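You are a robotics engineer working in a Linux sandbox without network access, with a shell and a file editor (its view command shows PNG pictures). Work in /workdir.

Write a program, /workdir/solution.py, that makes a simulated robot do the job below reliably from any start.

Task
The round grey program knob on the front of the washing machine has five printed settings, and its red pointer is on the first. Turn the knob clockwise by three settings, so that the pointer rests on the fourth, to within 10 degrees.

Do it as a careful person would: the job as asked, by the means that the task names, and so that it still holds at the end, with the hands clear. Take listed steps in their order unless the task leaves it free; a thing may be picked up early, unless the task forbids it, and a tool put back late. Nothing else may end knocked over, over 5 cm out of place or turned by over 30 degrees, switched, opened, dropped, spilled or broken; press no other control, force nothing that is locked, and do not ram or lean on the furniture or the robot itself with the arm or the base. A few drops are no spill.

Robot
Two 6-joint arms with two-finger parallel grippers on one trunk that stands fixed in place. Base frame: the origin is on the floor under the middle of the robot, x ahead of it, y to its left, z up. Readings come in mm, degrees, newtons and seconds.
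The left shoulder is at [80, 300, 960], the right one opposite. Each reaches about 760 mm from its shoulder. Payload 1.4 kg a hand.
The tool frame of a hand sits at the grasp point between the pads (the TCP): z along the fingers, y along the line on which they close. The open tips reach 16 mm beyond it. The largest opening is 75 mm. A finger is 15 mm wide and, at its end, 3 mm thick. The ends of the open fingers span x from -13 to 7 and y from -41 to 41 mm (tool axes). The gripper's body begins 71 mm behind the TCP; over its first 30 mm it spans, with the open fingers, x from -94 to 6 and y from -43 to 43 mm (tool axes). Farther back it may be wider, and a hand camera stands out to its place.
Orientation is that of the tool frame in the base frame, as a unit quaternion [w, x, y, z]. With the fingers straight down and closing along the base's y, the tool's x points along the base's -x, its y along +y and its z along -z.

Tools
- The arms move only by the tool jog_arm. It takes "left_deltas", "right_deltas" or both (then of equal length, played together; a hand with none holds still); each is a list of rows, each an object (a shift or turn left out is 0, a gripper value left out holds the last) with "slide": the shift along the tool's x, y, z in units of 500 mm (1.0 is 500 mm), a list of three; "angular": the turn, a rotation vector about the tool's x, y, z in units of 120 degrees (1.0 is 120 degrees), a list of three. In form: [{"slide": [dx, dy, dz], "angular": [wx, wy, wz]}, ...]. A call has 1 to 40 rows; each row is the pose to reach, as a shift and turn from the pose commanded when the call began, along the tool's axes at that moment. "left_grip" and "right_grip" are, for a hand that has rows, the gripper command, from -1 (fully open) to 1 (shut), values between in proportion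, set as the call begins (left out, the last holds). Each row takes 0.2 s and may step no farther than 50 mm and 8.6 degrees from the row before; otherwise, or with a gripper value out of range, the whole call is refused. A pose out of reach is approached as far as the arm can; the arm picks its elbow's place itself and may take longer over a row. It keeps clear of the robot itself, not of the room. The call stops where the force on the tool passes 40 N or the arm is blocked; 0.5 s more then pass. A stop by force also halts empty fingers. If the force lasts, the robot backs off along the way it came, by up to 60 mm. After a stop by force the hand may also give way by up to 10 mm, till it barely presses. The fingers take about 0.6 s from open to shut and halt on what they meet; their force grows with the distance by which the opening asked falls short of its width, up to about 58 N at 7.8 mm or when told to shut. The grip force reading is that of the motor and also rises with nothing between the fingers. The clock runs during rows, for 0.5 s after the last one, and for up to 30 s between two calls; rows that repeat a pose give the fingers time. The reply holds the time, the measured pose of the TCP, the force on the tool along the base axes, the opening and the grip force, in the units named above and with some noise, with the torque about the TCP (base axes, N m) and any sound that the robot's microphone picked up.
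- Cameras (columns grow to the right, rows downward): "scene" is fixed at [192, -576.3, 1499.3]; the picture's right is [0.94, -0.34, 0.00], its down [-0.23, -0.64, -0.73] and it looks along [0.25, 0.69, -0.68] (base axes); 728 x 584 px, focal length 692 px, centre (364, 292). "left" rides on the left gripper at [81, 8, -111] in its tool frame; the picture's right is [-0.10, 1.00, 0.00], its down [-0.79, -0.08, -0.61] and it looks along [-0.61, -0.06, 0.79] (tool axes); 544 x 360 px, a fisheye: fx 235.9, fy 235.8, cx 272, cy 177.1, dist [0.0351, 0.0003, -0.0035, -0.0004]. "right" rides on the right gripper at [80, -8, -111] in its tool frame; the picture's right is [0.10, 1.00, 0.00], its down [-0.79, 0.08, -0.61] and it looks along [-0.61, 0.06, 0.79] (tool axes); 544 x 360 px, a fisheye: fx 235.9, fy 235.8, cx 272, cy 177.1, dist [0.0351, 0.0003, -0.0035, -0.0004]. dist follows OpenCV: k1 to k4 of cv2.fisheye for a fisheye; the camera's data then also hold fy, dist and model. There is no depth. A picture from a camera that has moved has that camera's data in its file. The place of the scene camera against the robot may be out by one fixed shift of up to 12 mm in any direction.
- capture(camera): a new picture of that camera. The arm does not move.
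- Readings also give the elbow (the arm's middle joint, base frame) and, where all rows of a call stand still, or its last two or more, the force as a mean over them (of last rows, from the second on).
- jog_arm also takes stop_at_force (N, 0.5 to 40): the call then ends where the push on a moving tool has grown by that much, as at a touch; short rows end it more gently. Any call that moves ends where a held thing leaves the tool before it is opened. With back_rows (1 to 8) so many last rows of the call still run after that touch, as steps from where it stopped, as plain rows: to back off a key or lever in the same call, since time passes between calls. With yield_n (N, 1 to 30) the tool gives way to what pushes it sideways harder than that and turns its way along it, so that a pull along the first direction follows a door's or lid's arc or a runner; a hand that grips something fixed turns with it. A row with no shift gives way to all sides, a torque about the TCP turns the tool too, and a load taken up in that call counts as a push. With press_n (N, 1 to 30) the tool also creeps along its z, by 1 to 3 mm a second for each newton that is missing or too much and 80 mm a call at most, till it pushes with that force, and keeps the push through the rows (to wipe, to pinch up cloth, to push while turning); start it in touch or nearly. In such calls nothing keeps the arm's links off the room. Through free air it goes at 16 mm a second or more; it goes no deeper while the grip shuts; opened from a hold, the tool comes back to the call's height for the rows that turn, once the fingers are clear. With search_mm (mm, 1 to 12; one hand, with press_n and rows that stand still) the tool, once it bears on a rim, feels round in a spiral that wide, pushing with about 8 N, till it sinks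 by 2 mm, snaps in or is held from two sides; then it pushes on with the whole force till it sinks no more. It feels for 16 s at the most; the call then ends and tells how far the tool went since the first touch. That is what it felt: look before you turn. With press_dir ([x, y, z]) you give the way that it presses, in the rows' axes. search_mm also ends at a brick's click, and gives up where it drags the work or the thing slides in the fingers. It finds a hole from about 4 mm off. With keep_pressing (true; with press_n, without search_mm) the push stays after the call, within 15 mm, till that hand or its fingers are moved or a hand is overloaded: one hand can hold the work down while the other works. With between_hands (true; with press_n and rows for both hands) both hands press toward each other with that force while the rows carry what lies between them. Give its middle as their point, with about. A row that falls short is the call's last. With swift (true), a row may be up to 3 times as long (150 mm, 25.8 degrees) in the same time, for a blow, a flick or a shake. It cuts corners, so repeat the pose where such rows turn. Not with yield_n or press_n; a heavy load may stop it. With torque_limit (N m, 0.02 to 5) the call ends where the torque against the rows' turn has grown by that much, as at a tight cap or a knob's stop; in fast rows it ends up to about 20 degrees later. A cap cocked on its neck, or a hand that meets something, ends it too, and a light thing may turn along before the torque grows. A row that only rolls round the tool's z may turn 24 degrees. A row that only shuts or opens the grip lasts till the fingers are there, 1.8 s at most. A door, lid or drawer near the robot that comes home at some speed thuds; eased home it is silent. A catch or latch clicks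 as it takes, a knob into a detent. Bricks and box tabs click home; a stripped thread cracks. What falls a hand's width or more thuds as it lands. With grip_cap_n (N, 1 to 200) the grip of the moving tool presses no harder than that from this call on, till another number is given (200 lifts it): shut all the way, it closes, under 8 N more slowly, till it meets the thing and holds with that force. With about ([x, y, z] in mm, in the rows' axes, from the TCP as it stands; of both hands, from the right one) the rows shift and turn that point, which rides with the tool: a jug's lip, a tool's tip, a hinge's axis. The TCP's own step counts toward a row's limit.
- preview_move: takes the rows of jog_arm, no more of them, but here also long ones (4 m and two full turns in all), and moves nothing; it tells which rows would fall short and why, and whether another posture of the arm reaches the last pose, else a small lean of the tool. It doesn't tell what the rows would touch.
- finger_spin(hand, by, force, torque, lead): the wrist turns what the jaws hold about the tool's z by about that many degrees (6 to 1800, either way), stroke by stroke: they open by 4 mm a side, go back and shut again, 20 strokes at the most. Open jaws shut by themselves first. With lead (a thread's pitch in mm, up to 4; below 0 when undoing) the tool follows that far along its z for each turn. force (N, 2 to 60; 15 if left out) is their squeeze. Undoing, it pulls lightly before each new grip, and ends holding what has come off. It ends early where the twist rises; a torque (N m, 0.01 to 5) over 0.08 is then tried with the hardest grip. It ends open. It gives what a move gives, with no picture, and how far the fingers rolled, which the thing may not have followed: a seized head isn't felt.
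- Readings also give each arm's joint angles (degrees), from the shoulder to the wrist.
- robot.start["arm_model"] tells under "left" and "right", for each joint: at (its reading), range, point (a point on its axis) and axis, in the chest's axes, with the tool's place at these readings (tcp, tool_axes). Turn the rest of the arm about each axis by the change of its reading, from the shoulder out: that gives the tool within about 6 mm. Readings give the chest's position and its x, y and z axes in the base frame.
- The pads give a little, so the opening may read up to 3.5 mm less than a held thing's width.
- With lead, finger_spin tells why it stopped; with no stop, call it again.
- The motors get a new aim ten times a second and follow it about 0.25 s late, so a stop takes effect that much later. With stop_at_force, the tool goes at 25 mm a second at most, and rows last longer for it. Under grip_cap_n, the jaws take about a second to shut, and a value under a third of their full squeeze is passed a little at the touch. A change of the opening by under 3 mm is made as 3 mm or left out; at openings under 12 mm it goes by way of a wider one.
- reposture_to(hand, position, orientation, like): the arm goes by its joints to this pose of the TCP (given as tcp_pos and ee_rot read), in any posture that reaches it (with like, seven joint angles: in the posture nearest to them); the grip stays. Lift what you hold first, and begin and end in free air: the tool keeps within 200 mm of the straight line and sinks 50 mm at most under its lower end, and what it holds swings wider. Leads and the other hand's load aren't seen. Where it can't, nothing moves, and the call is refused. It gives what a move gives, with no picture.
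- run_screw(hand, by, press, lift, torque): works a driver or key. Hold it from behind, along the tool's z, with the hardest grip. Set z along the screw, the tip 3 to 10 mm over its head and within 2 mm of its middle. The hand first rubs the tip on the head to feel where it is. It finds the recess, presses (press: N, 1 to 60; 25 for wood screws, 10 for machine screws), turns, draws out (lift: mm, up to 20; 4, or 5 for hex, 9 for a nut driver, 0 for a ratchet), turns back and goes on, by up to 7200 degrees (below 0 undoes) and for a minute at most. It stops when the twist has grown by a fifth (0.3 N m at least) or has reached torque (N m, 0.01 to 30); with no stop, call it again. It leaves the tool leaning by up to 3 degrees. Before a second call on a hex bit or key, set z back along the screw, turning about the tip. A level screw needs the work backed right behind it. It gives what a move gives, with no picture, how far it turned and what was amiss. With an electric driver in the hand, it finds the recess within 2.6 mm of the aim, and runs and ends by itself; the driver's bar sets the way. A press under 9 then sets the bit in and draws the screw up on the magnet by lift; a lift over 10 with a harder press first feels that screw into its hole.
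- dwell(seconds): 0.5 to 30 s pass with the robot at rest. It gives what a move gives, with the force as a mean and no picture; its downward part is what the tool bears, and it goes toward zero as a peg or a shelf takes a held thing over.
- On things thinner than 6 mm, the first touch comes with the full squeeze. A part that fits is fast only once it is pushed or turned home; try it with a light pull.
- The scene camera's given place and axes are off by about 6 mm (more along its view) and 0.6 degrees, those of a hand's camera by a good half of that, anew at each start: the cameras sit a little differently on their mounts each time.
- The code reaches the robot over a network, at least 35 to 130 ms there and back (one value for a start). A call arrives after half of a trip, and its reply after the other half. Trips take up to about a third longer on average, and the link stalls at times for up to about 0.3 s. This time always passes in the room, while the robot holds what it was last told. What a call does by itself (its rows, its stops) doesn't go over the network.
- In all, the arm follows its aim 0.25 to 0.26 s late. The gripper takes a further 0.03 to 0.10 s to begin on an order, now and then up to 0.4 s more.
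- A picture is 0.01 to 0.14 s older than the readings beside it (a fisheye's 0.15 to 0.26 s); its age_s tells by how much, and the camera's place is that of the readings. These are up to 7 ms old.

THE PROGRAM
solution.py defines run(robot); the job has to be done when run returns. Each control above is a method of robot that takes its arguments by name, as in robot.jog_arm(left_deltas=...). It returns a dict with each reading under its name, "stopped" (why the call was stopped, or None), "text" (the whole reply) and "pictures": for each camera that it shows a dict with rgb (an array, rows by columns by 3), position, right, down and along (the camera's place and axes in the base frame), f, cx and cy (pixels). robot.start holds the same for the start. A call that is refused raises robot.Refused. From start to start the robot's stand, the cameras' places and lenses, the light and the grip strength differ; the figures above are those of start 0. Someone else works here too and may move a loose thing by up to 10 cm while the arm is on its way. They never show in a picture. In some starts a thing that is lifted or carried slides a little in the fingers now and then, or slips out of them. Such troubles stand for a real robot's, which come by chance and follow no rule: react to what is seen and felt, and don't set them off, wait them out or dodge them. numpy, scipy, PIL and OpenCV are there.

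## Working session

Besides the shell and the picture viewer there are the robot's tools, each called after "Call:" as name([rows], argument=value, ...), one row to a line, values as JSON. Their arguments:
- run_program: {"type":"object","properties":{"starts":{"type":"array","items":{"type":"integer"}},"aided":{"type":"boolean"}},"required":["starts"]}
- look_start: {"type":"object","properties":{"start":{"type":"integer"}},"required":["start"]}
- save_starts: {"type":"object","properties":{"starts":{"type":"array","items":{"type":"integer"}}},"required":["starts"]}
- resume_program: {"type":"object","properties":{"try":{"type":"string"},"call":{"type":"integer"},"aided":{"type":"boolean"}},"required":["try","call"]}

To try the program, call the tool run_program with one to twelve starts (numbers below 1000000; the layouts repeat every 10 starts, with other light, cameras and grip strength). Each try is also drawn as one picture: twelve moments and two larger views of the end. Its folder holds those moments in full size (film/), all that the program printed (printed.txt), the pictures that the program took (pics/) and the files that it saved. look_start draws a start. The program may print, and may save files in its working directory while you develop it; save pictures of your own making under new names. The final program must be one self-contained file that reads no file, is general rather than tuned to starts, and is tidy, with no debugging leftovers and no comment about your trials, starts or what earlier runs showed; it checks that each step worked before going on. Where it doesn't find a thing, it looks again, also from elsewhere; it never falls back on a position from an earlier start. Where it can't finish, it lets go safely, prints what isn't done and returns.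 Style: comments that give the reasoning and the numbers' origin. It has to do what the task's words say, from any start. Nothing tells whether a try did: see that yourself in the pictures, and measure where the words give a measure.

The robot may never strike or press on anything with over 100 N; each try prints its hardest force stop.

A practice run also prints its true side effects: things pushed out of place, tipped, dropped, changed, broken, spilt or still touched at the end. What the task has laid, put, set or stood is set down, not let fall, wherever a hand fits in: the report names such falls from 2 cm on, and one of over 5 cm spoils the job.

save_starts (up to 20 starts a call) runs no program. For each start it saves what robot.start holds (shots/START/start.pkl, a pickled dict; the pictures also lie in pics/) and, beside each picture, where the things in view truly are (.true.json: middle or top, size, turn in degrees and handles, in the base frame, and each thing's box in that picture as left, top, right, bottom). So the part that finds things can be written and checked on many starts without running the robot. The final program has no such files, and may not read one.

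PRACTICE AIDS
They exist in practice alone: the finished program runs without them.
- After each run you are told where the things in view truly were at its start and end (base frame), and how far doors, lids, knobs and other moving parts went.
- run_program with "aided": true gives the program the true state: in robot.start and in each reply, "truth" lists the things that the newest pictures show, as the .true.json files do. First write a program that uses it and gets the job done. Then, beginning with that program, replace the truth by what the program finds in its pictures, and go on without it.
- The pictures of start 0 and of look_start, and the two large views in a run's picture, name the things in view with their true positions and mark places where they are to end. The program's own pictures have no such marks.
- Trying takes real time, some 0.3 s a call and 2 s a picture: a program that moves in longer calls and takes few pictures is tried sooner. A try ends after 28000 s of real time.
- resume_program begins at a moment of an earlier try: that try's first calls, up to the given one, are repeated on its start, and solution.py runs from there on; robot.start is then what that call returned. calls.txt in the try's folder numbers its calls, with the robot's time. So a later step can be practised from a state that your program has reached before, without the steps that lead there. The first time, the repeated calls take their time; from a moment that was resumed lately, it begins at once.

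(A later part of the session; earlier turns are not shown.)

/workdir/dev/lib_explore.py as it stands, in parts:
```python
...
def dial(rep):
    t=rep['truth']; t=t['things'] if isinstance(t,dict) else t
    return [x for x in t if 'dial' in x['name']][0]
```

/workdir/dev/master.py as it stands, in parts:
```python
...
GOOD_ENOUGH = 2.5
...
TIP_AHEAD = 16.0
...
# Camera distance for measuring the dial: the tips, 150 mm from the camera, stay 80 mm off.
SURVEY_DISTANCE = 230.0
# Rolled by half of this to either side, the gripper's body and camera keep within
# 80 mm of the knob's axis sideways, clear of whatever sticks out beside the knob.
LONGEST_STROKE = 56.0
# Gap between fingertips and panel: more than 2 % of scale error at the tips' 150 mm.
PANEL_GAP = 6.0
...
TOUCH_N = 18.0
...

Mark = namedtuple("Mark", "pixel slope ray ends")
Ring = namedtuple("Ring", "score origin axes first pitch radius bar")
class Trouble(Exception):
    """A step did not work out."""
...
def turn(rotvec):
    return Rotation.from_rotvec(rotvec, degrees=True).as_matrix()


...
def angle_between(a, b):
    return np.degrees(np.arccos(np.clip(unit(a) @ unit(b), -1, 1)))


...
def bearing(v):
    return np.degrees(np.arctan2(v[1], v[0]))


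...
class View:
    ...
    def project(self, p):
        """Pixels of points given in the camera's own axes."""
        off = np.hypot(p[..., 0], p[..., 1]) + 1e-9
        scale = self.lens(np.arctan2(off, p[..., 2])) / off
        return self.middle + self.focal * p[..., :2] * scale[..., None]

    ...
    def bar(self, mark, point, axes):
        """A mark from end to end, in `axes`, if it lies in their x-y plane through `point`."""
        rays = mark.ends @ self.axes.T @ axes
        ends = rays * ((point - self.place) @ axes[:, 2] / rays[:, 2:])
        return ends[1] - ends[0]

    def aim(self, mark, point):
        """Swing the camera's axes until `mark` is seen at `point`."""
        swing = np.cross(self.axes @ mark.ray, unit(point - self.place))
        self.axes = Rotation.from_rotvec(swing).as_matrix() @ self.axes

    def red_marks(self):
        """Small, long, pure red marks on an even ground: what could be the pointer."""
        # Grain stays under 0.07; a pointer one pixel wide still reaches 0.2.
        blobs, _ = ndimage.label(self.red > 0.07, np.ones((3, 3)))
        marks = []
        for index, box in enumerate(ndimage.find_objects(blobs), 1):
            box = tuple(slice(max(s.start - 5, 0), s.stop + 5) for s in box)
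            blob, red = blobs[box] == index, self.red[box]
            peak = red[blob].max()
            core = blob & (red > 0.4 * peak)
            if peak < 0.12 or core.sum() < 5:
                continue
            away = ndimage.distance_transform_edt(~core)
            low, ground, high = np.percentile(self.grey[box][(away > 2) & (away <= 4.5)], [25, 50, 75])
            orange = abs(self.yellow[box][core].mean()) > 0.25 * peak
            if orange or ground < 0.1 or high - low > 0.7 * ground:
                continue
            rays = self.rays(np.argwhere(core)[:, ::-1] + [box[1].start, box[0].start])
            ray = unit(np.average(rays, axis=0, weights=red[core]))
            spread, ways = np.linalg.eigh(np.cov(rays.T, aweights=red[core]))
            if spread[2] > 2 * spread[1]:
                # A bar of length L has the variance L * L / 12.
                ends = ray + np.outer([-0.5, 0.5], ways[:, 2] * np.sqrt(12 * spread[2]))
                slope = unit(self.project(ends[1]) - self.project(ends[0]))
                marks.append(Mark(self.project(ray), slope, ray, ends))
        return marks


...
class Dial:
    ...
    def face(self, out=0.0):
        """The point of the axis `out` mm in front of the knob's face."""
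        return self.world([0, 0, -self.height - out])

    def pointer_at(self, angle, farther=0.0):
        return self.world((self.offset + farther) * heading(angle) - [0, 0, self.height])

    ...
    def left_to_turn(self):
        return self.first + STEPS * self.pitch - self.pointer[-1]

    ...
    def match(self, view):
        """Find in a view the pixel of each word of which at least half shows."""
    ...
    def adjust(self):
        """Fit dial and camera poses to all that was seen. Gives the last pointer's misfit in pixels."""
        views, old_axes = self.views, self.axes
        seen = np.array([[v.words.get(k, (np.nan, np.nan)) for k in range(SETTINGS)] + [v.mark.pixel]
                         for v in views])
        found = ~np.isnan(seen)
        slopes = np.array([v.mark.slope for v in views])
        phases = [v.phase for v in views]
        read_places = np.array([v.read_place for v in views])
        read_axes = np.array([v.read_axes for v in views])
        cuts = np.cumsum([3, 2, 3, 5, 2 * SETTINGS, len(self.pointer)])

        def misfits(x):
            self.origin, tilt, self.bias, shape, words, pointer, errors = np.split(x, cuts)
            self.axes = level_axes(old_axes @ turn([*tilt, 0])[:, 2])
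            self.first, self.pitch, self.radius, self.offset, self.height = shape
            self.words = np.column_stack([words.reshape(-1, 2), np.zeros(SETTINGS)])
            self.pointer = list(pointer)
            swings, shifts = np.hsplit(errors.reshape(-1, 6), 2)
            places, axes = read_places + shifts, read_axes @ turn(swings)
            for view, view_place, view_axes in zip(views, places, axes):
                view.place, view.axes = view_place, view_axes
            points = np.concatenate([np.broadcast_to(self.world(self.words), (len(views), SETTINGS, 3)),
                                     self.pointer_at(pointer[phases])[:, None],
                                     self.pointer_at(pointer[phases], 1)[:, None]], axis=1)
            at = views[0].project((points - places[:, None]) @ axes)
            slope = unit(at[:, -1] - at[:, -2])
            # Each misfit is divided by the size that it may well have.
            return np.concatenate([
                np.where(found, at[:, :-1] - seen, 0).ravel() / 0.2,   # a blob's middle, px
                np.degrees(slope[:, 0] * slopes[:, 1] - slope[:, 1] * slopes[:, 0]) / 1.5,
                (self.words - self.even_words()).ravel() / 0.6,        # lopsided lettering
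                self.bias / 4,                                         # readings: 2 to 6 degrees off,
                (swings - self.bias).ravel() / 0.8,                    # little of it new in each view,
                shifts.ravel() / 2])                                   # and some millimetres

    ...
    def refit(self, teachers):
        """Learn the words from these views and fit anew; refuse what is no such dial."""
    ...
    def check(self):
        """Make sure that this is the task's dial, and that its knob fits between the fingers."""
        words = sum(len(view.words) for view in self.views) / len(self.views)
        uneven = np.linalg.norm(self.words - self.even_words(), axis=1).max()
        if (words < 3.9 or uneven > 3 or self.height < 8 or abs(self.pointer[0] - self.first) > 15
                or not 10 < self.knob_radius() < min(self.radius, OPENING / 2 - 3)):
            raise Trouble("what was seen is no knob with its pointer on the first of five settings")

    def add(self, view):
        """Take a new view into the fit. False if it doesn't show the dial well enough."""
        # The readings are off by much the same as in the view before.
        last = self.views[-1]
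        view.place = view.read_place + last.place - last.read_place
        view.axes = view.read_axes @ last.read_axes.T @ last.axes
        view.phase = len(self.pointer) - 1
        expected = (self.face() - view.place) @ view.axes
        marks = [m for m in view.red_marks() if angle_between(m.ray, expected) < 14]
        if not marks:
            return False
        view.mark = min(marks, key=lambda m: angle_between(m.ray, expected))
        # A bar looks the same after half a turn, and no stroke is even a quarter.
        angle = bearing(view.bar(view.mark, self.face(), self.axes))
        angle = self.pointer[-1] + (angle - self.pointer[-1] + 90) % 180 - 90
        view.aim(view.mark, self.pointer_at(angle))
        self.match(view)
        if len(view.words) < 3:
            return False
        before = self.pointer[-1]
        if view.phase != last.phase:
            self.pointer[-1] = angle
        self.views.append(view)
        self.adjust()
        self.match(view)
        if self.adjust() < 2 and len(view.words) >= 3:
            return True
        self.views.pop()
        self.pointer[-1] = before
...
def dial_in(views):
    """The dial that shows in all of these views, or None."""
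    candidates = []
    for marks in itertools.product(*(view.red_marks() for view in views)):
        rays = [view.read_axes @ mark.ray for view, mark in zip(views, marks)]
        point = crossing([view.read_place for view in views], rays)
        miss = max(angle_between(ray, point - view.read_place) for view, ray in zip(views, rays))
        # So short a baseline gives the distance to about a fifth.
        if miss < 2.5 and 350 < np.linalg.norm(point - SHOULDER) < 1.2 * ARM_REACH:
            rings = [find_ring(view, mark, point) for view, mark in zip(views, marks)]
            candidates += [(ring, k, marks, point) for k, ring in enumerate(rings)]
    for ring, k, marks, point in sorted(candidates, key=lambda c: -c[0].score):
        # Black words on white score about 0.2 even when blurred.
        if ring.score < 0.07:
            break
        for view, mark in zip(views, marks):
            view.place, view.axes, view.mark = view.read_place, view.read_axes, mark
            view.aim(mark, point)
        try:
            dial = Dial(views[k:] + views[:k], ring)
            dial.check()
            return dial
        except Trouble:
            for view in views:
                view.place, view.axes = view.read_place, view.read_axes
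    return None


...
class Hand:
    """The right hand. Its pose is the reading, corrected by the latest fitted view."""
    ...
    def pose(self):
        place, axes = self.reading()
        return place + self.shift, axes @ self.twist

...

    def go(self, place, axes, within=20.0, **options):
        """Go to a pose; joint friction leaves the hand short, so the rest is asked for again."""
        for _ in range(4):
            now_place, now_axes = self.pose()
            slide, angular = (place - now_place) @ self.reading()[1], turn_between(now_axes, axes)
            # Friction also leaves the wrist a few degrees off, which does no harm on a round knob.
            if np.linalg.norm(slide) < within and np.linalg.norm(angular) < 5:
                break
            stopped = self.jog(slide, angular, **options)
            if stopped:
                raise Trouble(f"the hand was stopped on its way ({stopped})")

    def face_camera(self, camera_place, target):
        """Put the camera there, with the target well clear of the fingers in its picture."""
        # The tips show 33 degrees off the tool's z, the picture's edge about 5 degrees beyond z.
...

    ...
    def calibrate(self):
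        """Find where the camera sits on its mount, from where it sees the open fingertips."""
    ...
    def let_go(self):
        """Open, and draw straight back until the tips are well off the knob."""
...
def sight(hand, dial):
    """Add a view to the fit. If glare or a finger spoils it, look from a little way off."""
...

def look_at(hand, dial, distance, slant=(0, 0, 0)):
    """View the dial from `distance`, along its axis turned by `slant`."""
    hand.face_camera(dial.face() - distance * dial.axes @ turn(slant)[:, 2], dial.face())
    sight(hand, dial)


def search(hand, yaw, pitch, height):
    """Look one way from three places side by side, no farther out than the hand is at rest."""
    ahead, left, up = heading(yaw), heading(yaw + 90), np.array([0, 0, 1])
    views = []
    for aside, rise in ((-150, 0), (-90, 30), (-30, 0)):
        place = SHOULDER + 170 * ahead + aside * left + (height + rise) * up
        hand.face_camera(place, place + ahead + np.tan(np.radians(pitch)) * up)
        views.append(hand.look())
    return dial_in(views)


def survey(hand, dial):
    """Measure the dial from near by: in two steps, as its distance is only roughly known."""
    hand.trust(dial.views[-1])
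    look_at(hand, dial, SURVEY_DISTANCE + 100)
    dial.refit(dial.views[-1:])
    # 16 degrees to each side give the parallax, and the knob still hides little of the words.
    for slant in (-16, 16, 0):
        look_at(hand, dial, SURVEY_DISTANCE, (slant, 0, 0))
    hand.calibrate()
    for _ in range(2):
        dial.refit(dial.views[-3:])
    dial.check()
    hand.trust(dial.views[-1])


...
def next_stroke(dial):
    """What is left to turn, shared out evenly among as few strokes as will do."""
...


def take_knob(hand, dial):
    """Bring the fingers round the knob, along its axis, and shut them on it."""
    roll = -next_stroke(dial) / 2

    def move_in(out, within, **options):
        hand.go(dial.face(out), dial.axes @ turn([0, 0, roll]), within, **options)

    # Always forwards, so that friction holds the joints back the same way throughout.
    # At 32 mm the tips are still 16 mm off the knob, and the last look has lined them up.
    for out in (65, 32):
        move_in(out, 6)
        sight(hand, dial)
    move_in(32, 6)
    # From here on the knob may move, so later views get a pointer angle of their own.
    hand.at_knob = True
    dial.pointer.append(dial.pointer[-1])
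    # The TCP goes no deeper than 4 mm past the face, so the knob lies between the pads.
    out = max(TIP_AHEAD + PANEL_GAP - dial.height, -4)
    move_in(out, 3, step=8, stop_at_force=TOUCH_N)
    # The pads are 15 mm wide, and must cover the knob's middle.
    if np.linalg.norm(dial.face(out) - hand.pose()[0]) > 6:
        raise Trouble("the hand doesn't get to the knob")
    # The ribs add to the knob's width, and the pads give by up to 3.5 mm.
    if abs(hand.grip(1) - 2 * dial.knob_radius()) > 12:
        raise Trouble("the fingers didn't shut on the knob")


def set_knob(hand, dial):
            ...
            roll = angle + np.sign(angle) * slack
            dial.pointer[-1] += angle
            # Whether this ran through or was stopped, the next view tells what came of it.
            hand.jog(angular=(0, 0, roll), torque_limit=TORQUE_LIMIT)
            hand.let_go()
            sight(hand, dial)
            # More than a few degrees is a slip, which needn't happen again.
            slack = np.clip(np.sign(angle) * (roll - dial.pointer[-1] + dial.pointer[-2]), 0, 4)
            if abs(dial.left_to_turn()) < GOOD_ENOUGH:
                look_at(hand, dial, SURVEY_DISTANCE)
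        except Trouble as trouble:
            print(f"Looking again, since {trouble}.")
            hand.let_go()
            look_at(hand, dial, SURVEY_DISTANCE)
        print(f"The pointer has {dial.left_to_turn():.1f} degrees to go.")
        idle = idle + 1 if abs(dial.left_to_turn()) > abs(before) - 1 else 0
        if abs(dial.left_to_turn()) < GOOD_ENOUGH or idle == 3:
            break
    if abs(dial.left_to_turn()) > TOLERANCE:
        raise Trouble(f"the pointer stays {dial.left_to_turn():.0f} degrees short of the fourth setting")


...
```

Call:
run_program(starts=[33,32,20])

```text
start 33: the program ran to its end; ended at 164 s after 137 calls; force stops 0; side effects: none; picture: runs/008_start33/film.png
truly, at the start (base frame, mm): wash program dial middle [600.0, 95.0, 911.0], turned to -0.0 degrees (shut 0.0, open 200.0); detergent drawer middle [401.0, 228.0, 894.0], slid to 125.0 (shut 0.0, open 170.0); laundry detergent jug middle [750.0, 247.0, 1114.0], turned -3.0 degrees; spot gel bottle middle [757.0, 375.0, 1110.0], turned -5.0 degrees; laundry detergent jug cap middle [742.0, 247.0, 1239.0], turned -3.0 degrees; fabric rinse bottle middle [788.0, 110.0, 1069.0], turned -3.0 degrees; fabric rinse bottle cap middle [788.0, 110.0, 1146.0], turned -3.0 degrees; scent bead bottle middle [859.0, 364.0, 1105.0], turned -5.0 degrees; stain spray middle [862.0, 184.0, 1083.0], turned -65.0 degrees; washer power button middle [711.0, -20.0, 881.0], slid to -0.0 (shut 0.0, open 4.0); washer start button middle [757.0, -66.0, 881.0], slid to -0.0 (shut 0.0, open 4.0)
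truly, at the end (base frame, mm): wash program dial middle [600.0, 95.0, 911.0], turned to 148.7 degrees (shut 0.0, open 200.0); detergent drawer middle [401.0, 228.0, 894.0], slid to 125.0 (shut 0.0, open 170.0); laundry detergent jug middle [750.0, 247.0, 1114.0], turned -3.0 degrees; washer power button middle [711.0, -20.0, 881.0], slid to -0.0 (shut 0.0, open 4.0); spot gel bottle middle [757.0, 375.0, 1110.0], turned -5.0 degrees; washer start button middle [757.0, -66.0, 881.0], slid to -0.0 (shut 0.0, open 4.0); fabric rinse bottle middle [788.0, 110.0, 1069.0], turned -3.0 degrees; laundry detergent jug cap middle [742.0, 247.0, 1239.0], turned -3.0 degrees; fabric rinse bottle cap middle [788.0, 110.0, 1146.0], turned -3.0 degrees; scent bead bottle middle [859.0, 364.0, 1105.0], turned -5.0 degrees; stain spray trigger middle [849.0, 213.0, 1150.0], turned to -0.0 degrees (shut 0.0, open 20.0); stain spray middle [862.0, 184.0, 1083.0], turned -65.0 degrees
truly, parts that move: wash program dial turns from 0 (shut) to 200 (open) degrees: -0 at the start, -0 to 161.2 on the way, 148.7 at the end; detergent drawer slides from 0 (shut) to 170 (open) mm: 125 at the start, 125 to 125 on the way, 125 at the end; washer power button slides from 0 (shut) to 4 (open) mm: -0 at the start, -0 to -0 on the way, -0 at the end; washer start button slides from 0 (shut) to 4 (open) mm: -0 at the start, -0 to -0 on the way, -0 at the end; stain spray trigger turns from 0 (shut) to 20 (open) degrees: -0 at the start, -0 to -0 on the way, -0 at the end; washer door turns from 0 (shut) to 125 (open) degrees: 4.5 at the start, 4.5 to 4.5 on the way, 4.5 at the end
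station 1 True
station 2 False
station 3 True
station 4 True
station 5 True
Found the knob at [602.  81. 914.], its settings 49.2 degrees apart.
Looking again, since the knob's pointer and settings can't be seen.
The pointer has 101.9 degrees to go.
stopped: stopped in row 4 (right hand): the force on the tool changed by as much as was asked; the commanded pose now lies on the row's line, as far along as the tool got
Looking again, since the hand was stopped on its way (stopped in row 4 (right hand): the force on the tool changed by as much as was asked; the commanded pose now lies on the row's line, as far along as the tool got).
The pointer has 101.1 degrees to go.
The pointer has 53.3 degrees to go.
The pointer has -11.6 degrees to go.
The pointer has -3.5 degrees to go.
The pointer has 0.5 degrees to go.
Done: the pointer rests on the fourth setting, and the hand is clear.

start 32: the program ran to its end; ended at 171 s after 135 calls; force stops 0; side effects: none; picture: runs/008_start32/film.png
truly, at the start (base frame, mm): wash program dial middle [635.0, 60.0, 911.0], turned to -0.0 degrees (shut 0.0, open 200.0); detergent drawer middle [437.0, 192.0, 894.0], slid to 125.0 (shut 0.0, open 170.0); lower linen cupboard right door middle [274.0, 630.0, 857.0], turned to 0.0 degrees (shut 0.0, open 88.0); washer power button middle [747.0, -55.0, 881.0], slid to -0.0 (shut 0.0, open 4.0); washer start button middle [793.0, -101.0, 881.0], slid to -0.0 (shut 0.0, open 4.0)
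truly, at the end (base frame, mm): wash program dial middle [635.0, 60.0, 911.0], turned to 148.7 degrees (shut 0.0, open 200.0); detergent drawer middle [437.0, 192.0, 894.0], slid to 125.0 (shut 0.0, open 170.0); lower linen cupboard right door middle [274.0, 630.0, 857.0], turned to 0.0 degrees (shut 0.0, open 88.0); washer power button middle [747.0, -55.0, 881.0], slid to -0.0 (shut 0.0, open 4.0); washer start button middle [793.0, -101.0, 881.0], slid to -0.0 (shut 0.0, open 4.0); fabric rinse bottle middle [824.0, 74.0, 1069.0], turned -3.0 degrees; fabric rinse bottle cap middle [824.0, 74.0, 1146.0], turned -3.0 degrees; laundry detergent jug middle [786.0, 212.0, 1114.0], turned -3.0 degrees; laundry detergent jug cap middle [778.0, 212.0, 1239.0], turned -3.0 degrees; stain spray middle [898.0, 149.0, 1083.0], turned -65.0 degrees; stain spray trigger middle [885.0, 177.0, 1150.0], turned to -0.0 degrees (shut 0.0, open 20.0)
truly, parts that move: wash program dial turns from 0 (shut) to 200 (open) degrees: -0 at the start, -0 to 161.9 on the way, 148.7 at the end; detergent drawer slides from 0 (shut) to 170 (open) mm: 125 at the start, 125 to 125 on the way, 125 at the end; lower linen cupboard right door turns from 0 (shut) to 88 (open) degrees: 0 at the start, 0 to 0 on the way, 0 at the end; washer power button slides from 0 (shut) to 4 (open) mm: -0 at the start, -0 to -0 on the way, -0 at the end; washer start button slides from 0 (shut) to 4 (open) mm: -0 at the start, -0 to -0 on the way, -0 at the end; stain spray trigger turns from 0 (shut) to 20 (open) degrees: -0 at the start, -0 to -0 on the way, -0 at the end; washer door turns from 0 (shut) to 125 (open) degrees: 4.5 at the start, 4.5 to 4.5 on the way, 4.5 at the end
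station 1 True
station 2 False
station 3 True
station 4 True
station 5 True
Found the knob at [627.  58. 923.], its settings 48.9 degrees apart.
Looking again, since the knob's pointer and settings can't be seen.
The pointer has 101.3 degrees to go.
stopped: stopped in row 5 (right hand): the force on the tool changed by as much as was asked; the commanded pose now lies on the row's line, as far along as the tool got
Looking again, since the hand was stopped on its way (stopped in row 5 (right hand): the force on the tool changed by as much as was asked; the commanded pose now lies on the row's line, as far along as the tool got).
The pointer has 101.6 degrees to go.
The pointer has 53.1 degrees to go.
The pointer has -11.4 degrees to go.
The pointer has -3.9 degrees to go.
The pointer has 0.7 degrees to go.
Done: the pointer rests on the fourth setting, and the hand is clear.

start 20: the program ran to its end; ended at 73 s after 66 calls; force stops 0; side effects: none; picture: runs/008_start20/film.png
truly, at the start (base frame, mm): wash program dial middle [600.0, 95.0, 911.0], turned to -0.0 degrees (shut 0.0, open 200.0); detergent drawer middle [401.0, 228.0, 894.0], slid to 125.0 (shut 0.0, open 170.0); laundry detergent jug middle [750.0, 247.0, 1114.0], turned -3.0 degrees; spot gel bottle middle [757.0, 375.0, 1110.0], turned -5.0 degrees; fabric rinse bottle middle [788.0, 110.0, 1069.0], turned -3.0 degrees; fabric rinse bottle cap middle [788.0, 110.0, 1146.0], turned -3.0 degrees; scent bead bottle middle [859.0, 364.0, 1105.0], turned -5.0 degrees; stain spray trigger middle [849.0, 213.0, 1150.0], turned to -0.0 degrees (shut 0.0, open 20.0); stain spray middle [862.0, 184.0, 1083.0], turned -65.0 degrees; washer power button middle [711.0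, -20.0, 881.0], slid to -0.0 (shut 0.0, open 4.0); washer start button middle [757.0, -66.0, 881.0], slid to -0.0 (shut 0.0, open 4.0)
truly, at the end (base frame, mm): wash program dial middle [600.0, 95.0, 911.0], turned to -0.0 degrees (shut 0.0, open 200.0); detergent drawer middle [401.0, 228.0, 894.0], slid to 125.0 (shut 0.0, open 170.0); washer power button middle [711.0, -20.0, 881.0], slid to -0.0 (shut 0.0, open 4.0); laundry detergent jug middle [750.0, 247.0, 1114.0], turned -3.0 degrees; spot gel bottle middle [757.0, 375.0, 1110.0], turned -5.0 degrees; fabric rinse bottle middle [788.0, 110.0, 1069.0], turned -3.0 degrees; washer start button middle [757.0, -66.0, 881.0], slid to -0.0 (shut 0.0, open 4.0); fabric rinse bottle cap middle [788.0, 110.0, 1146.0], turned -3.0 degrees; laundry detergent jug cap middle [742.0, 247.0, 1239.0], turned -3.0 degrees; scent bead bottle middle [859.0, 364.0, 1105.0], turned -5.0 degrees; stain spray middle [862.0, 184.0, 1083.0], turned -65.0 degrees
truly, parts that move: wash program dial turns from 0 (shut) to 200 (open) degrees: -0 at the start, -0 to -0 on the way, -0 at the end; detergent drawer slides from 0 (shut) to 170 (open) mm: 125 at the start, 125 to 125 on the way, 125 at the end; stain spray trigger turns from 0 (shut) to 20 (open) degrees: -0 at the start, -0 to -0 on the way, -0 at the end; washer power button slides from 0 (shut) to 4 (open) mm: -0 at the start, -0 to -0 on the way, -0 at the end; washer start button slides from 0 (shut) to 4 (open) mm: -0 at the start, -0 to -0 on the way, -0 at the end; washer door turns from 0 (shut) to 125 (open) degrees: 4.5 at the start, 4.5 to 4.5 on the way, 4.5 at the end
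station 1 True
station 2 False
station 3 True
station 4 True
station 5 True
Found the knob at [595.  87. 916.], its settings 49.1 degrees apart.
Looking again, since the hand doesn't get to the knob.
Not done: the knob isn't confirmed on its fourth setting, since the knob's pointer and settings can't be seen.
```

```bash
cd /workdir; cp dev/master.py solution.py; cat > dev/show.py <<'E'
import pickle,sys,numpy as np
from scipy.spatial.transform import Rotation as Ro
np.set_printoptions(precision=1,suppress=True,linewidth=200)
def R(r): w,x,y,z=r['right_ee_rot']; return Ro.from_quat([x,y,z,w])
L=pickle.load(open(sys.argv[1]+'/rec.pkl','rb')); p=L[0][2]; a0,a1=int(sys.argv[2]),int(sys.argv[3])
for i,(k,a,r) in enumerate(L):
    if k=='jog':
        row=a['right_deltas'][-1]
        if a0<=i<=a1: print(i,np.array(row['slide'])*500,np.array(row['angular'])*120,'got',R(p).inv().apply(np.subtract(r['right_tcp_pos'],p['right_tcp_pos'])),(R(p).inv()*R(r)).as_rotvec(degrees=True),'Ft',R(r).inv().apply(r['right_force']),'p',np.round(r['right_tcp_pos']),'q',np.round(r['right_joint angles'][1:]),'o',r['right_opening'],(r['stopped'] or '')[:20],'S' if 'stop_at_force' in a else '')
        p=r
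    elif a0<=i<=a1: print(i,k)
E
python3 dev/show.py runs/008_start20 1 66
```

```text
1 [  42.9  193.8 -180.3] [-35.8 -61.6 -52.3] got [  42.2  192.  -178. ] [-35.3 -61.  -51.5] Ft [-2.4 -2.4  0.5] p [ 355. -110. 1061.] q [-22.   0. 127.  15.  52. -18.] o 75.0  
2 cap
3 [-29.5  61.7 -12. ] [-0.7 -0.7 -0.7] got [-27.3  62.1 -10.6] [-1.5 -1.  -1.3] Ft [ 2.  -0.5  0.3] p [ 302.  -78. 1091.] q [-31.   0. 126.  20.  62. -13.] o 75.0  
4 cap
5 [25.  59.8 10.6] [0.8 0.3 0.7] got [18.2 61.3  9.4] [0.9 0.3 0.6] Ft [-2.1 -1.8  1. ] p [ 250.  -46. 1070.] q [-37.   0. 134.  16.  79.  -5.] o 75.0  
6 cap
7 [ 159.7 -313.5 -295.7] [64.9  0.1 26.3] got [ 167.9 -307.7 -293.7] [64.1  0.4 27. ] Ft [ 2.7  3.  -1.2] p [ 349. -490. 1025.] q [-24.   0. 136.   6.  55. -16.] o 75.0  
8 cap
9 [-37.4  59.5  -8.9] [ 0.6 -0.8 -0.3] got [-41.2  55.2  -3.9] [ 0.8 -1.4 -0.5] Ft [ 1.7 -1.6  1. ] p [ 370. -438. 1065.] q [-30.   0. 132.  11.  69.  -9.] o 75.0  
10 cap
11 [31.5 64.3  5.6] [-0.2  0.6  0.1] got [28.1 62.7  3.9] [0.1 0.4 0.1] Ft [-2.2 -1.5  1.6] p [ 374. -376. 1037.] q [-36.   0. 141.   7.  85.  -2.] o 75.0  
12 cap
13 [11.3 73.1 20.4] [-34.3 -15.4  -8.4] got [10.2 76.8 20.8] [-34.1 -15.4  -8.4] Ft [-2.4  1.9 -0.5] p [ 403. -303. 1020.] q [-25.   0. 154. -31.  46.  -6.] o 75.0  
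14 cap
15 [-28.7  57.4  -6.1] [-0.2  0.   0.1] got [-25.4  56.9  -8.2] [-0.5 -0.1 -0.2] Ft [ 1.5 -1.4  1. ] p [ 374. -253. 1046.] q [-40.   0. 154. -17.  58.  -4.] o 75.0  
16 cap
17 [26.2 60.6  5.5] [0.3 0.1 0.3] got [23.2 60.3  6.1] [0.2 0.4 0.3] Ft [-1.7 -2.4  1.6] p [ 352. -197. 1022.] q [-46.   0. 162. -19.  78.  -1.] o 75.0  
18 cap
19 [-48.5  -6.2  42.4] [-18.7  31.4  -7.6] got [-45.8  -5.1  41.7] [-17.9  30.9  -7. ] Ft [ 3.6  1.5 -0.3] p [ 396. -182. 1063.] q [-13.   0. 110.  36.  63. -22.] o 75.0  
20 cap
21 [-25.5  58.7 -20.1] [-0.7  0.6 -0.7] got [-23.   58.  -17.8] [-1.5  0.8 -1. ] Ft [ 2.2 -0.2  0.9] p [ 356. -141. 1092.] q [-17.   0. 106.  43.  70. -16.] o 75.0  
22 cap
23 [20.7 60.6 17.2] [ 0.9 -0.3  0.4] got [17.7 58.5 16.5] [0.8 0.4 0.5] Ft [-2.9 -1.9 -0.4] p [ 315.  -98. 1068.] q [-23.   0. 115.  36.  82.  -6.] o 75.0  
24 cap
25 [  48.2 -168.5   -5.6] [  8.7 -16.6   4.9] got [  47.3 -165.7   -9.2] [  9.2 -17.3   5. ] Ft [-2.7 -0.5  0.9] p [ 406. -242. 1036.] q [-23.   0. 134.   6.  54. -17.] o 75.0  
26 cap
27 [-26.1  57.6  -7.8] [-0.5  0.7 -0.1] got [-22.6  55.1  -5.1] [-0.7  0.9 -0.4] Ft [3.9 0.6 0.3] p [ 378. -194. 1059.] q [-30.   0. 133.  12.  64. -12.] o 75.0  
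28 cap
29 [24.2 62.6  8.8] [ 0.2 -0.2  0.2] got [21.1 62.1  6.5] [-0.  -0.   0.2] Ft [-3.  -1.8  0.7] p [ 340. -145. 1037.] q [-36.   0. 141.   8.  80.  -4.] o 75.0  
30 cap
31 [-76.3  19.8 167.7] [-11.5  15.6  -6.6] got [-77.4  18.9 167.5] [-10.7  14.7  -6.3] Ft [ 6.   1.3 -1.9] p [ 480.  -23. 1046.] q [ 16.   0.  85.  27.  76. -11.] o 75.0  
32 cap
33 [-16.2 -15.4  99.3] [-12.   -1.8  -8. ] got [-19.3  -9.1  98.8] [-12.2  -1.8  -8. ] Ft [ 6.5  5.2 -3.4] p [ 548.   38. 1002.] q [ 40.   0.  59.  31.  63. -20.] o 75.0  
34 cap
35 [-5.9 36.5  7.5] [29.3 -0.6 20.3] got [ 4.6 32.6 14.1] [29.   0.6 19.9] Ft [-2.2  0.4  3.2] p [523.  61. 990.] q [ 34.   0.  72.  20. 101.   8.] o 75.0  
36 cap
37 [ -0.2 -20.  -25. ] [0. 0. 0.] got [ -3.7 -18.4 -26.6] [ 0.2 -0.4  0.5] Ft [-3.1  1.3  3.7] p [ 514.   36. 1009.] q [ 28.   0.  78.  20. 100.   7.] o 75.0  
38 cap
39 [-7.7 -4.9 20.7] [-14.   -1.2  -9.1] got [-12.1  -6.5  13.3] [-14.   -1.5  -8.8] Ft [ 1.9  1.  -1.8] p [ 533.   38. 1011.] q [31.  0. 74. 19. 81. -5.] o 75.0  
40 cap
41 [51.6 -9.  55.4] [  2.6 -13.6 -24.9] got [ 46.3 -11.3  53.3] [  2.8 -13.7 -24.9] Ft [-2.2 -1.7  0.1] p [554.  43. 942.] q [ 33.   0.  98. -22.  81. -27.] o 75.0  
42 [4.1 4.4 0.7] [-0.3  0.1 -0.1] got [4.4 5.1 1. ] [-0.2 -0.2 -0.1] Ft [-1.   0.6 -2.7] p [551.  44. 936.] q [ 34.   0.  99. -23.  81. -27.] o 75.0  
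43 cap
44 [-0.3  1.9 33.2] [-0.3 -1.2 -0.3] got [ 5.6  2.4 32. ] [-0.3 -0.7 -0.3] Ft [ 1.8  1.9 -8.1] p [571.  64. 920.] q [ 41.   0.  92. -23.  81. -27.] o 75.0  
45 [-6.  -0.5  1.3] [-0.  -0.5  0. ] got [-5.  -1.7  0.9] [-0.1 -0.8 -0.2] Ft [ 1.3  0.3 -5.4] p [573.  66. 924.] q [ 41.   0.  91. -23.  80. -27.] o 75.0  
46 cap
47 [ -0.3 -19.7 -25.2] [0. 0. 0.] got [  4.3 -12.6 -16.8] [-0.6  0.2  0.2] Ft [0.3 0.5 4.7] p [571.  46. 931.] q [ 38.   0.  95. -23.  78. -28.] o 75.0  
48 cap
49 [ -3.9  33.2 -22.7] [ 0.6 -0.2 -0.2] got [ -1.5  34.5 -23.9] [-0.1  0.5 -0.5] Ft [ 0.4 -1.5  5.1] p [529.  49. 927.] q [ 32.   0. 105. -27.  81. -27.] o 75.0  
50 cap
51 [ -3.6 -21.5  41.5] [ 1.2 -1.   0.8] got [-17.  -23.2  33.8] [ 2.3 -2.4  0.3] Ft [ 0.1  1.6 -4.7] p [568.  68. 939.] q [ 39.   0.  94. -26.  81. -27.] o 75.0  
52 [13.7  2.   7.1] [-1.1  1.4  0.5] got [15.7  1.3  6.4] [-1.   1.7  0.5] Ft [ 0.5  1.  -6.1] p [573.  66. 923.] q [ 41.   0.  92. -24.  81. -27.] o 75.0  
53 [-2.1  0.5 32.4] [-0.  -0.3 -0. ] got [-2.5 -4.3 34.8] [-0.  -0.4 -0.1] Ft [ 0.9  2.1 -7.2] p [599.  88. 916.] q [ 49.   0.  80. -20.  81. -27.] o 75.0  S
54 [ 0.4  4.9 -2.4] [-0.   0.1  0.1] got [ 0.8  2.  -0.3] [-0.1  0.1  0.1] Ft [-0.9 -1.9  0.7] p [598.  88. 915.] q [ 49.   0.  80. -20.  81. -27.] o 75.0  S
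55 [-0.4  2.9 -2.1] [ 0.1  0.  -0.1] got [ 6.   7.2 -0.5] [-0.5  0.7  0. ] Ft [-0.1 -1.2  2.7] p [593.  89. 907.] q [ 49.   0.  81. -21.  81. -27.] o 75.0  S
56 [-6.3 -4.2 -1.7] [ 0.6 -0.7 -0.1] got [-0.2 -0.1 -0.1] [ 0.3 -0.   0.1] Ft [-0.4 -1.4  5.1] p [593.  89. 907.] q [ 48.   0.  82. -21.  81. -27.] o 75.0  S
57 [0. 0. 0.] [0. 0. 0.] got [-0.   0.1 -0.1] [0. 0. 0.] Ft [ 0.  -1.9  5.6] p [592.  89. 907.] q [ 48.   0.  82. -21.  81. -27.] o 75.0  
58 [  0.   0. -55.] [0. 0. 0.] got [ -1.    4.2 -54.4] [0.1 0.2 0.1] Ft [-0.1 -0.5  5.4] p [553.  56. 924.] q [ 37.   0.  99. -26.  81. -27.] o 75.0  
59 [-59.6 -20.6 -48.9] [-3.  12.9 24.5] got [-54.2 -19.1 -49.6] [-3.2 13.  24.4] Ft [1.4 0.1 2.6] p [530.  39. 994.] q [30.  0. 80. 12. 80. -5.] o 75.0  
60 cap
61 [ -0.4 -19.8 -25.1] [0. 0. 0.] got [-12.2 -21.3 -28.4] [ 0.4 -1.5  0.4] Ft [-3.7 -0.   3.4] p [ 533.   11. 1020.] q [26.  0. 82. 14. 77. -6.] o 75.0  
62 cap
63 [ 12.4  41.4 -12.1] [-0.4  1.5 -0.4] got [ 15.3  39.2 -10.9] [-1.   2.1 -0.5] Ft [-4.5 -1.8  3.6] p [ 493.   27. 1013.] q [21.  0. 88. 14. 80. -5.] o 75.0  
64 cap
65 [-28.  -17.1 -21.8] [ 0.6 -0.6  0.1] got [-20.2 -16.1 -19.4] [0.9 0.  0.4] Ft [1.1 0.8 1.3] p [ 501.   12. 1040.] q [20.  0. 83. 20. 80. -6.] o 75.0  
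66 cap
```

```bash
cd /workdir; cat > dev/t13.py <<'E'
import pickle,glob,sys,numpy as np
from scipy.spatial.transform import Rotation as Ro
np.set_printoptions(precision=1,suppress=True,linewidth=200)
def R(r): w,x,y,z=r['right_ee_rot']; return Ro.from_quat([x,y,z,w])
for pat in sys.argv[1:]:
  for f in sorted(glob.glob(pat)):
    L=[l for l in pickle.load(open(f+'/rec.pkl','rb')) if l[0]!='cap']
    out=[]
    for i,(k,a,r) in enumerate(L):
        if 'stop_at_force' in a:
            p=L[i-1][2]; c=np.array(a['right_deltas'][-1]['slide'])*500
            e=R(p).inv().apply(np.subtract(r['right_tcp_pos'],p['right_tcp_pos']))-c
            out.append(('| ' if c[2]>15 else '> ')+' '.join('%.0f'%x for x in e))
    print(f[-8:],' '.join(out))
E
python3 dev/t13.py 'runs/007_start*' 'runs/008_start*'
```

```text
_start10 | -1 -2 -0 > -1 -0 -0 | -1 -2 0 > 0 0 0 | -2 -2 -0 > -0 -1 0
_start11 | -4 -1 1 > -2 -0 1 | -3 -4 -1 > -3 -2 -0 > 1 1 0 | 3 -2 -2 > -1 -0 0
_start12 | -3 -3 0 > -3 -1 1 > -1 -0 0 | -1 -1 -1 | 1 -2 -1 > -0 -1 -0
7_start3 | -2 -1 -0 > -1 -1 -0 | -2 -3 0 > -2 -3 0 > -1 -0 0 | -0 -1 0
7_start4 | -0 0 -0 | -2 -2 1 > -1 -2 1 > 1 1 1 | -1 -1 1
7_start5 | -2 -0 -1 | -1 -4 -0 > -2 -1 1 > 0 0 0 | -0 -2 0 > -1 -2 1 > -1 1 1
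7_start6 | -1 -2 1 > 0 -1 1 | -2 1 1 | 2 -0 -0
7_start7 | 0 -2 -0 | -0 -4 -1 > -4 -3 -0 > 0 0 1 | -0 -2 2 > 6 4 2 > 6 4 2 > 3 2 2
7_start8 | -3 -1 1 > -0 0 0 | -1 -1 -0 | -1 -3 0 > -2 -1 0
7_start9 | -1 -2 -0 > -1 0 0 | -3 -2 0 > -3 -2 0 > 1 1 0 | -1 -0 -1
_start20 | -0 -5 2 > 0 -3 2 > 6 4 2 > 6 4 2
_start32 | -1 -4 -1 > -1 -0 0 | 0 -2 -18 | 2 1 -0 | -1 1 -0 | -2 -1 1 | -1 0 -0
_start33 | -1 -4 -1 > 0 -0 0 | 2 -2 -18 | -1 -0 -0 | 0 -2 -0 | -2 -2 -1 > -1 -0 0 | -1 -1 -1
```

```bash
cd /workdir; python3 - <<'E'
s=open('solution.py').read()
def rep(old,new):
    global s
    assert s.count(old)==1,(s.count(old),old)
    s=s.replace(old,new)
rep("def go(self, place, axes, within=20.0, **options):","def go(self, place, axes, within=20.0, tries=4, **options):")
rep('''asked for again."""
        for _ in range(4):''','''asked for again."""
        for _ in range(tries):''')
rep(s[s.index("def look_at("):s.index("def search(")],'''def look_at(hand, dial, distance, slant=0):
    """View the dial from `distance`, and `slant` degrees to the side of its axis."""
    hand.face_camera(dial.face() - distance * dial.axes @ turn([slant, 0, 0])[:, 2], dial.face())
    sight(hand, dial)


def review(hand, dial):
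    """Read the pointer from along the knob's axis or, failing that, from either side of it."""
    for slant in (0, -SURVEY_SLANT, SURVEY_SLANT):
        try:
            return look_at(hand, dial, SURVEY_DISTANCE, slant)
        except Trouble as trouble:
            print(f"Looking from elsewhere, since {trouble}.")
    raise Trouble("the pointer can't be read from any side")


''')
rep('''    # 16 degrees to each side give the parallax, and the knob still hides little of the words.
    for slant in (-16, 16, 0):
        look_at(hand, dial, SURVEY_DISTANCE, (slant, 0, 0))
''','''    for slant in (-SURVEY_SLANT, SURVEY_SLANT, 0):
        look_at(hand, dial, SURVEY_DISTANCE, slant)
''')
rep('''SURVEY_DISTANCE = 230.0
''','''SURVEY_DISTANCE = 230.0
# Views this far to each side give parallax, while the knob still hides little of the words.
SURVEY_SLANT = 16.0
''')
rep(s[s.index("def take_knob("):s.index("    # The ribs add")],'''def take_knob(hand, dial):
    """Bring the fingers round the knob, along its axis, and shut them on it."""
    roll = -next_stroke(dial) / 2

    def move_to(out, **options):
        hand.go(dial.face(out), dial.axes @ turn([0, 0, roll]), within=6, **options)

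    # Always forwards, so that friction holds the joints back the same way throughout.
    # At 32 mm the tips are still 16 mm off the knob; a look there may call for lining up anew.
    for out in (65, 32):
        move_to(out)
        sight(hand, dial)
    move_to(32)
    # From here on the knob may move, so later views get a pointer angle of their own.
    hand.at_knob = True
    dial.pointer.append(dial.pointer[-1])
    # The TCP goes no deeper than 4 mm past the face, so the knob lies between the pads.
    # One move only: a small correction reverses joints, and then the hand jumps by more.
    out = max(TIP_AHEAD + PANEL_GAP - dial.height, -4)
    move_to(out, tries=1, step=8, stop_at_force=TOUCH_N)
    # The 15 mm wide pads must cover the knob's middle; along y, shutting centres the soft arm.
    place, axes = hand.pose()
    if np.any(np.abs((dial.face(out) - place) @ axes) > [6, 9, 6]):
        raise Trouble("the hand doesn't get to the knob")
''')
rep('''            if abs(dial.left_to_turn()) < GOOD_ENOUGH:
                look_at(hand, dial, SURVEY_DISTANCE)
        except Trouble as trouble:
            print(f"Looking again, since {trouble}.")
            hand.let_go()
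            look_at(hand, dial, SURVEY_DISTANCE)
''','''            if abs(dial.left_to_turn()) < GOOD_ENOUGH:
                review(hand, dial)
        except Trouble as trouble:
            print(f"Looking again, since {trouble}.")
            hand.let_go()
            review(hand, dial)
''')
open('solution.py','w').write(s)
E
cp solution.py dev/master.py
cat > dev/stress.py <<'E'
import sys,pickle,glob,numpy as np,cv2,warnings
sys.path.insert(0,'/workdir'); cv2.setNumThreads(1)
import solution as S
from multiprocessing import Pool
def degrade(im,mode,rng):
    im=im.astype(np.float32)
    for m in mode.split('+'):
        if m=='blur': im=cv2.GaussianBlur(im,(0,0),0.8)
        if m=='noise': im=im+rng.normal(0,6,im.shape)
        if m=='dark': im=im*0.5
        if m=='bright': im=im*1.35
        if m=='cast': im=im*[1.15,1,0.8]
        if m=='desat': im=im*.6+.4*im.mean(2,keepdims=True)
    return np.clip(im,0,255).astype(np.uint8)
def one(arg):
    f,mode=arg; rng=np.random.default_rng(0)
    L=pickle.load(open(f+'/rec.pkl','rb')); caps=[];last=L[0][2];ph=0
    for k,a,r in L[1:]:
        if k=='jog':
            last=r
            if 'torque_limit' in a: ph=a['right_deltas'][-1]['angular'][2]*120-2
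        else:
            p=dict(r['pictures']['right']); p['rgb']=degrade(p['rgb'],mode,rng); caps.append((last,p,ph)); ph=0
    class R:
        def capture(s,camera): return {'pictures':{'right':s.p}}
    r=R(); p=dict(L[0][2]['pictures']['right']); p['rgb']=degrade(p['rgb'],mode,rng); r.start=dict(L[0][2],pictures={'right':p})
    h=S.Hand(r)
    def look(i): h.reply,r.p,_=caps[i]; return h.look()
    n=len(caps); first=next(i for i,c in enumerate(caps) if c[2]); 
    d=S.dial_in([look(i) for i in range(3)])
    if not d: return 'NOFIND'
    out=''
    try:
        for i in range(3,7):
            out+='.' if d.add(look(i)) else 'X'
            if i==3: d.refit(d.views[-1:])
        h.calibrate()
        for _ in range(2): d.refit(d.views[-3:])
        d.check()
    except S.Trouble as t: return out+str(t)[:20]
    for i in range(first-2,n):
        if caps[i][2]: d.pointer.append(d.pointer[-1]+caps[i][2])
        v=look(i); out+=str(len(v.words)) if d.add(v) else ('M' if v.mark is None else 'X')
    return out+'(%.1f)'%d.left_to_turn()
if __name__=='__main__':
    fs=sorted(glob.glob(sys.argv[1]))
    with Pool(4) as P:
        for mode in sys.argv[2:]:
            print('%-12s'%mode,' '.join(P.map(one,[(f,mode) for f in fs])),flush=True)
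E
nproc; cd dev; time OMP_NUM_THREADS=1 OPENBLAS_NUM_THREADS=1 python3 stress.py '../runs/007_start*' none blur noise dark bright cast desat blur+noise dark+noise
```

```text
2
none         ....4444444345(0.1) ....5345335435(-0.3) ....4444444445(-0.8) ....5334334335(-0.2) ....5445335335(0.6) ....4444344345(-0.6) ....4334334335(0.3) ....5444344355(-1.1) ....4444334335(0.7) ....5334334335(-0.2)
blur         ....4444444345(0.3) ....4344334335(-0.2) ....4444444445(-0.6) ....4334334335(-0.0) ....4344344335(0.5) ....4444334345(-0.2) ....4334344335(0.3) ....4444344355(-0.8) ....4444334335(1.0) ....5344334345(0.3)
noise        ....4444454445(-0.1) ....5345335435(-0.5) ....4444444445(-0.8) ....5435334335(0.0) ....5545535435(0.3) ....5444344345(-0.6) ....4334344335(-0.1) X...5444344355(-1.0) ....4444334335(0.4) ....5434334335(-0.5)
dark         ....4444444345(0.3) ....5345334335(-0.4) ....4444444445(-0.8) ....5334334335(-0.2) ....5445335335(0.3) ....4444334335(-0.4) ....4334334335(0.2) ....5444344355(-1.1) ....4444334335(0.7) ....5334334335(0.0)
bright       ....4444444345(-0.0) ....5344334435(-0.1) ....4444444435(-0.9) ....5434334335(-0.3) ....5445335335(0.6) ....4444334345(-0.6) ....4334334335(0.2) ....5444334355(-1.1) ....4444334335(0.5) ....5334334335(-0.3)
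cast         ....4444444345(0.2) ....5335335335(-0.3) ....4444444445(-0.9) ....5334334335(-0.2) ....5435335335(0.5) ....4444334345(-0.5) ....4334334335(0.3) ....5444344355(-1.0) ....4444334335(0.7) ....5334334335(-0.2)
desat        ....4444444345(-0.1) ....5345335335(-0.4) ....4444444445(-0.9) ....5334334335(-0.2) ....5445335335(0.5) ....4444344345(-0.6) ....4334334335(0.3) ....5444344355(-1.2) ....4444334335(0.6) NOFIND
blur+noise   ....4344344345(0.0) ....5344344345(-0.2) ....4444444444(-0.3) ....5434334335(0.1) ....5345445345(0.2) ....4444344345(-0.4) ....4344344345(0.1) ....5444344355(-0.8) ....4444334345(0.7) ....5344334345(0.0)
Still running in the background as job /tmp/bash_jobs.1000/badfeee2b81e (pid 2655).
```

```bash
cd /workdir; J=/tmp/bash_jobs.1000/badfeee2b81e; cat $J/rc 2>/dev/null; tail -n 2 $J/stdout; cat $J/stderr; diff solution.py dev/master.py && echo same; python3 -c "import ast;ast.parse(open('solution.py').read())"; wc solution.py
```

```text
0
blur+noise   ....4344344345(0.0) ....5344344345(-0.2) ....4444444444(-0.3) ....5434334335(0.1) ....5345445345(0.2) ....4444344345(-0.4) ....4344344345(0.1) ....5444344355(-0.8) ....4444334345(0.7) ....5344334345(0.0)
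dark+noise   XXXXwhat was seen is no  ....5445335335(-0.2) ....5545545545(-0.7) XXX.5XX53X54X5(0.6) .X..X4355X5435(-3600.1) ....5XX33X43X4(-1.6) XXXXXXXXXXXXXX(13.3) X.X.5444344355(-0.8) ....5XX53X5345(-0.2) XXXXXXXXXXXXXX(-8.2)

real	11m18.715s
user	19m51.843s
sys	2m1.823s
same
  711  4344 34912 solution.py
```

```bash
cd /workdir; python3 - <<'E'
s=open('solution.py').read()
def rep(old,new):
    global s
    assert s.count(old)==1,(s.count(old),old)
    s=s.replace(old,new)
rep('Mark = namedtuple("Mark", "pixel slope ray ends")','Mark = namedtuple("Mark", "strength pixel slope ray ends")')
rep('''what could be the pointer."""''','''what could be the pointer, strongest first."""''')
rep('''marks.append(Mark(self.project(ray), slope, ray, ends))
        return marks
''','''marks.append(Mark(red[core].sum(), self.project(ray), slope, ray, ends))
        return sorted(marks, key=lambda mark: -mark.strength)
''')
rep('''    for marks in itertools.product(*(view.red_marks() for view in views)):
''','''    # Twenty marks a view keep the pairing down to seconds; weaker ones are grain.
    for marks in itertools.product(*(view.red_marks()[:20] for view in views)):
''')
rep(s[s.index("        marks = [m for m in view.red_marks() if angle_between"):s.index("        before = self.pointer[-1]\n")],
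'''        # The pointer lies within 6 degrees of the face's middle, and the readings add their error.
        for mark in [m for m in view.red_marks() if angle_between(m.ray, expected) < 14][:3]:
            view.mark = mark
            # A bar looks the same after half a turn, and no stroke is even a quarter.
            angle = bearing(view.bar(mark, self.face(), self.axes))
            angle = self.pointer[-1] + (angle - self.pointer[-1] + 90) % 180 - 90
            view.aim(mark, self.pointer_at(angle))
            # Only round the true pointer do the words turn up where they belong.
            self.match(view)
            if len(view.words) >= 3:
                break
        else:
            return False
''')
rep('''        views, old_axes = self.views, self.axes
''','''        views, old_axes, old_pointer = self.views, self.axes, np.array(self.pointer)
''')
rep('''                self.bias / 4,  ''','''                (pointer - old_pointer) / 30,                          # holds one that no view shows
                self.bias / 4,  ''')
open('solution.py','w').write(s)
E
cp solution.py dev/master.py; cd dev; time OMP_NUM_THREADS=1 OPENBLAS_NUM_THREADS=1 timeout 550 python3 stress.py '../runs/007_start*' none dark+noise
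```

```text
none         ....4444444345(0.1) ....5345335435(-0.3) ....4444444445(-0.8) ....5334334335(-0.2) ....5435335335(0.6) ....4444344345(-0.6) ....4334334335(0.3) ....5444344355(-1.1) ....4444334335(0.7) ....5334334335(-0.2)
dark+noise   XXXXwhat was seen is no  ....5445335335(-0.2) ....5545545545(-0.7) ....5435335334(0.1) ....55455X5535(0.1) ....5433344334(-1.1) XXXXXXXXXXXXXX(13.3) ....5444344355(-0.9) ....5444335345(-0.4) ....5434334335(-1.1)
real	1m21.473s
user	2m28.746s
sys	0m7.891s
```

```bash
cd /workdir/dev; cat > t14.py <<'E'
from stress import *
np.set_printoptions(precision=1,suppress=True,linewidth=200)
_di=S.dial_in
class Stop(Exception): pass
def di(v):
    d=_di(v)
    print([len(x.red_marks()) for x in v],end=' ')
    if d: print('face',d.face(),'n',d.axes[:,2]*100,'R %.1f pitch %.1f h %.1f off %.1f bar %.1f ptr %.1f'%(d.radius,d.pitch,d.height,d.offset,d.bar,d.pointer[0]-d.first),[len(x.words) for x in d.views],[x.mark.pixel for x in v])
    else: print(None)
    raise Stop
S.dial_in=di
for f in ('10','6'):
  for m in ('none','dark+noise'):
    try: one(('../runs/007_start'+f,m))
    except Stop: pass
E
OMP_NUM_THREADS=1 python3 t14.py
```

```text
[1, 2, 1] face [573.7  79.9 914.7] n [ 57.5  70.  -42.2] R 40.2 pitch 48.3 h 20.3 off 16.0 bar 13.5 ptr -4.2 [5, 5, 5] [array([356.9,  79.2]), array([329.7,  60. ]), array([299.5,  64.5])]
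[78, 83, 103] face [587.2 150.4 890.4] n [ 41.2  66.3 -62.5] R 46.7 pitch 51.0 h 12.8 off 21.2 bar 18.7 ptr -8.2 [5, 5, 5] [array([357.1,  79.5]), array([330. ,  60.9]), array([300.9,  64. ])]
[2, 2, 1] face [603.6 126.3 918.5] n [ 55.2  71.  -43.7] R 44.2 pitch 49.1 h 15.2 off 17.7 bar 15.4 ptr -2.3 [5, 5, 5] [array([353.2,  83.3]), array([327.2,  65. ]), array([296.6,  79.7])]
[84, 112, 94] face [613.8 158.2 917.4] n [ 46.9  68.1 -56.3] R 48.2 pitch 50.8 h 13.8 off 21.5 bar 17.9 ptr -10.9 [5, 5, 5] [array([353.7,  83.1]), array([327.7,  64.9]), array([297.1,  79.2])]
```

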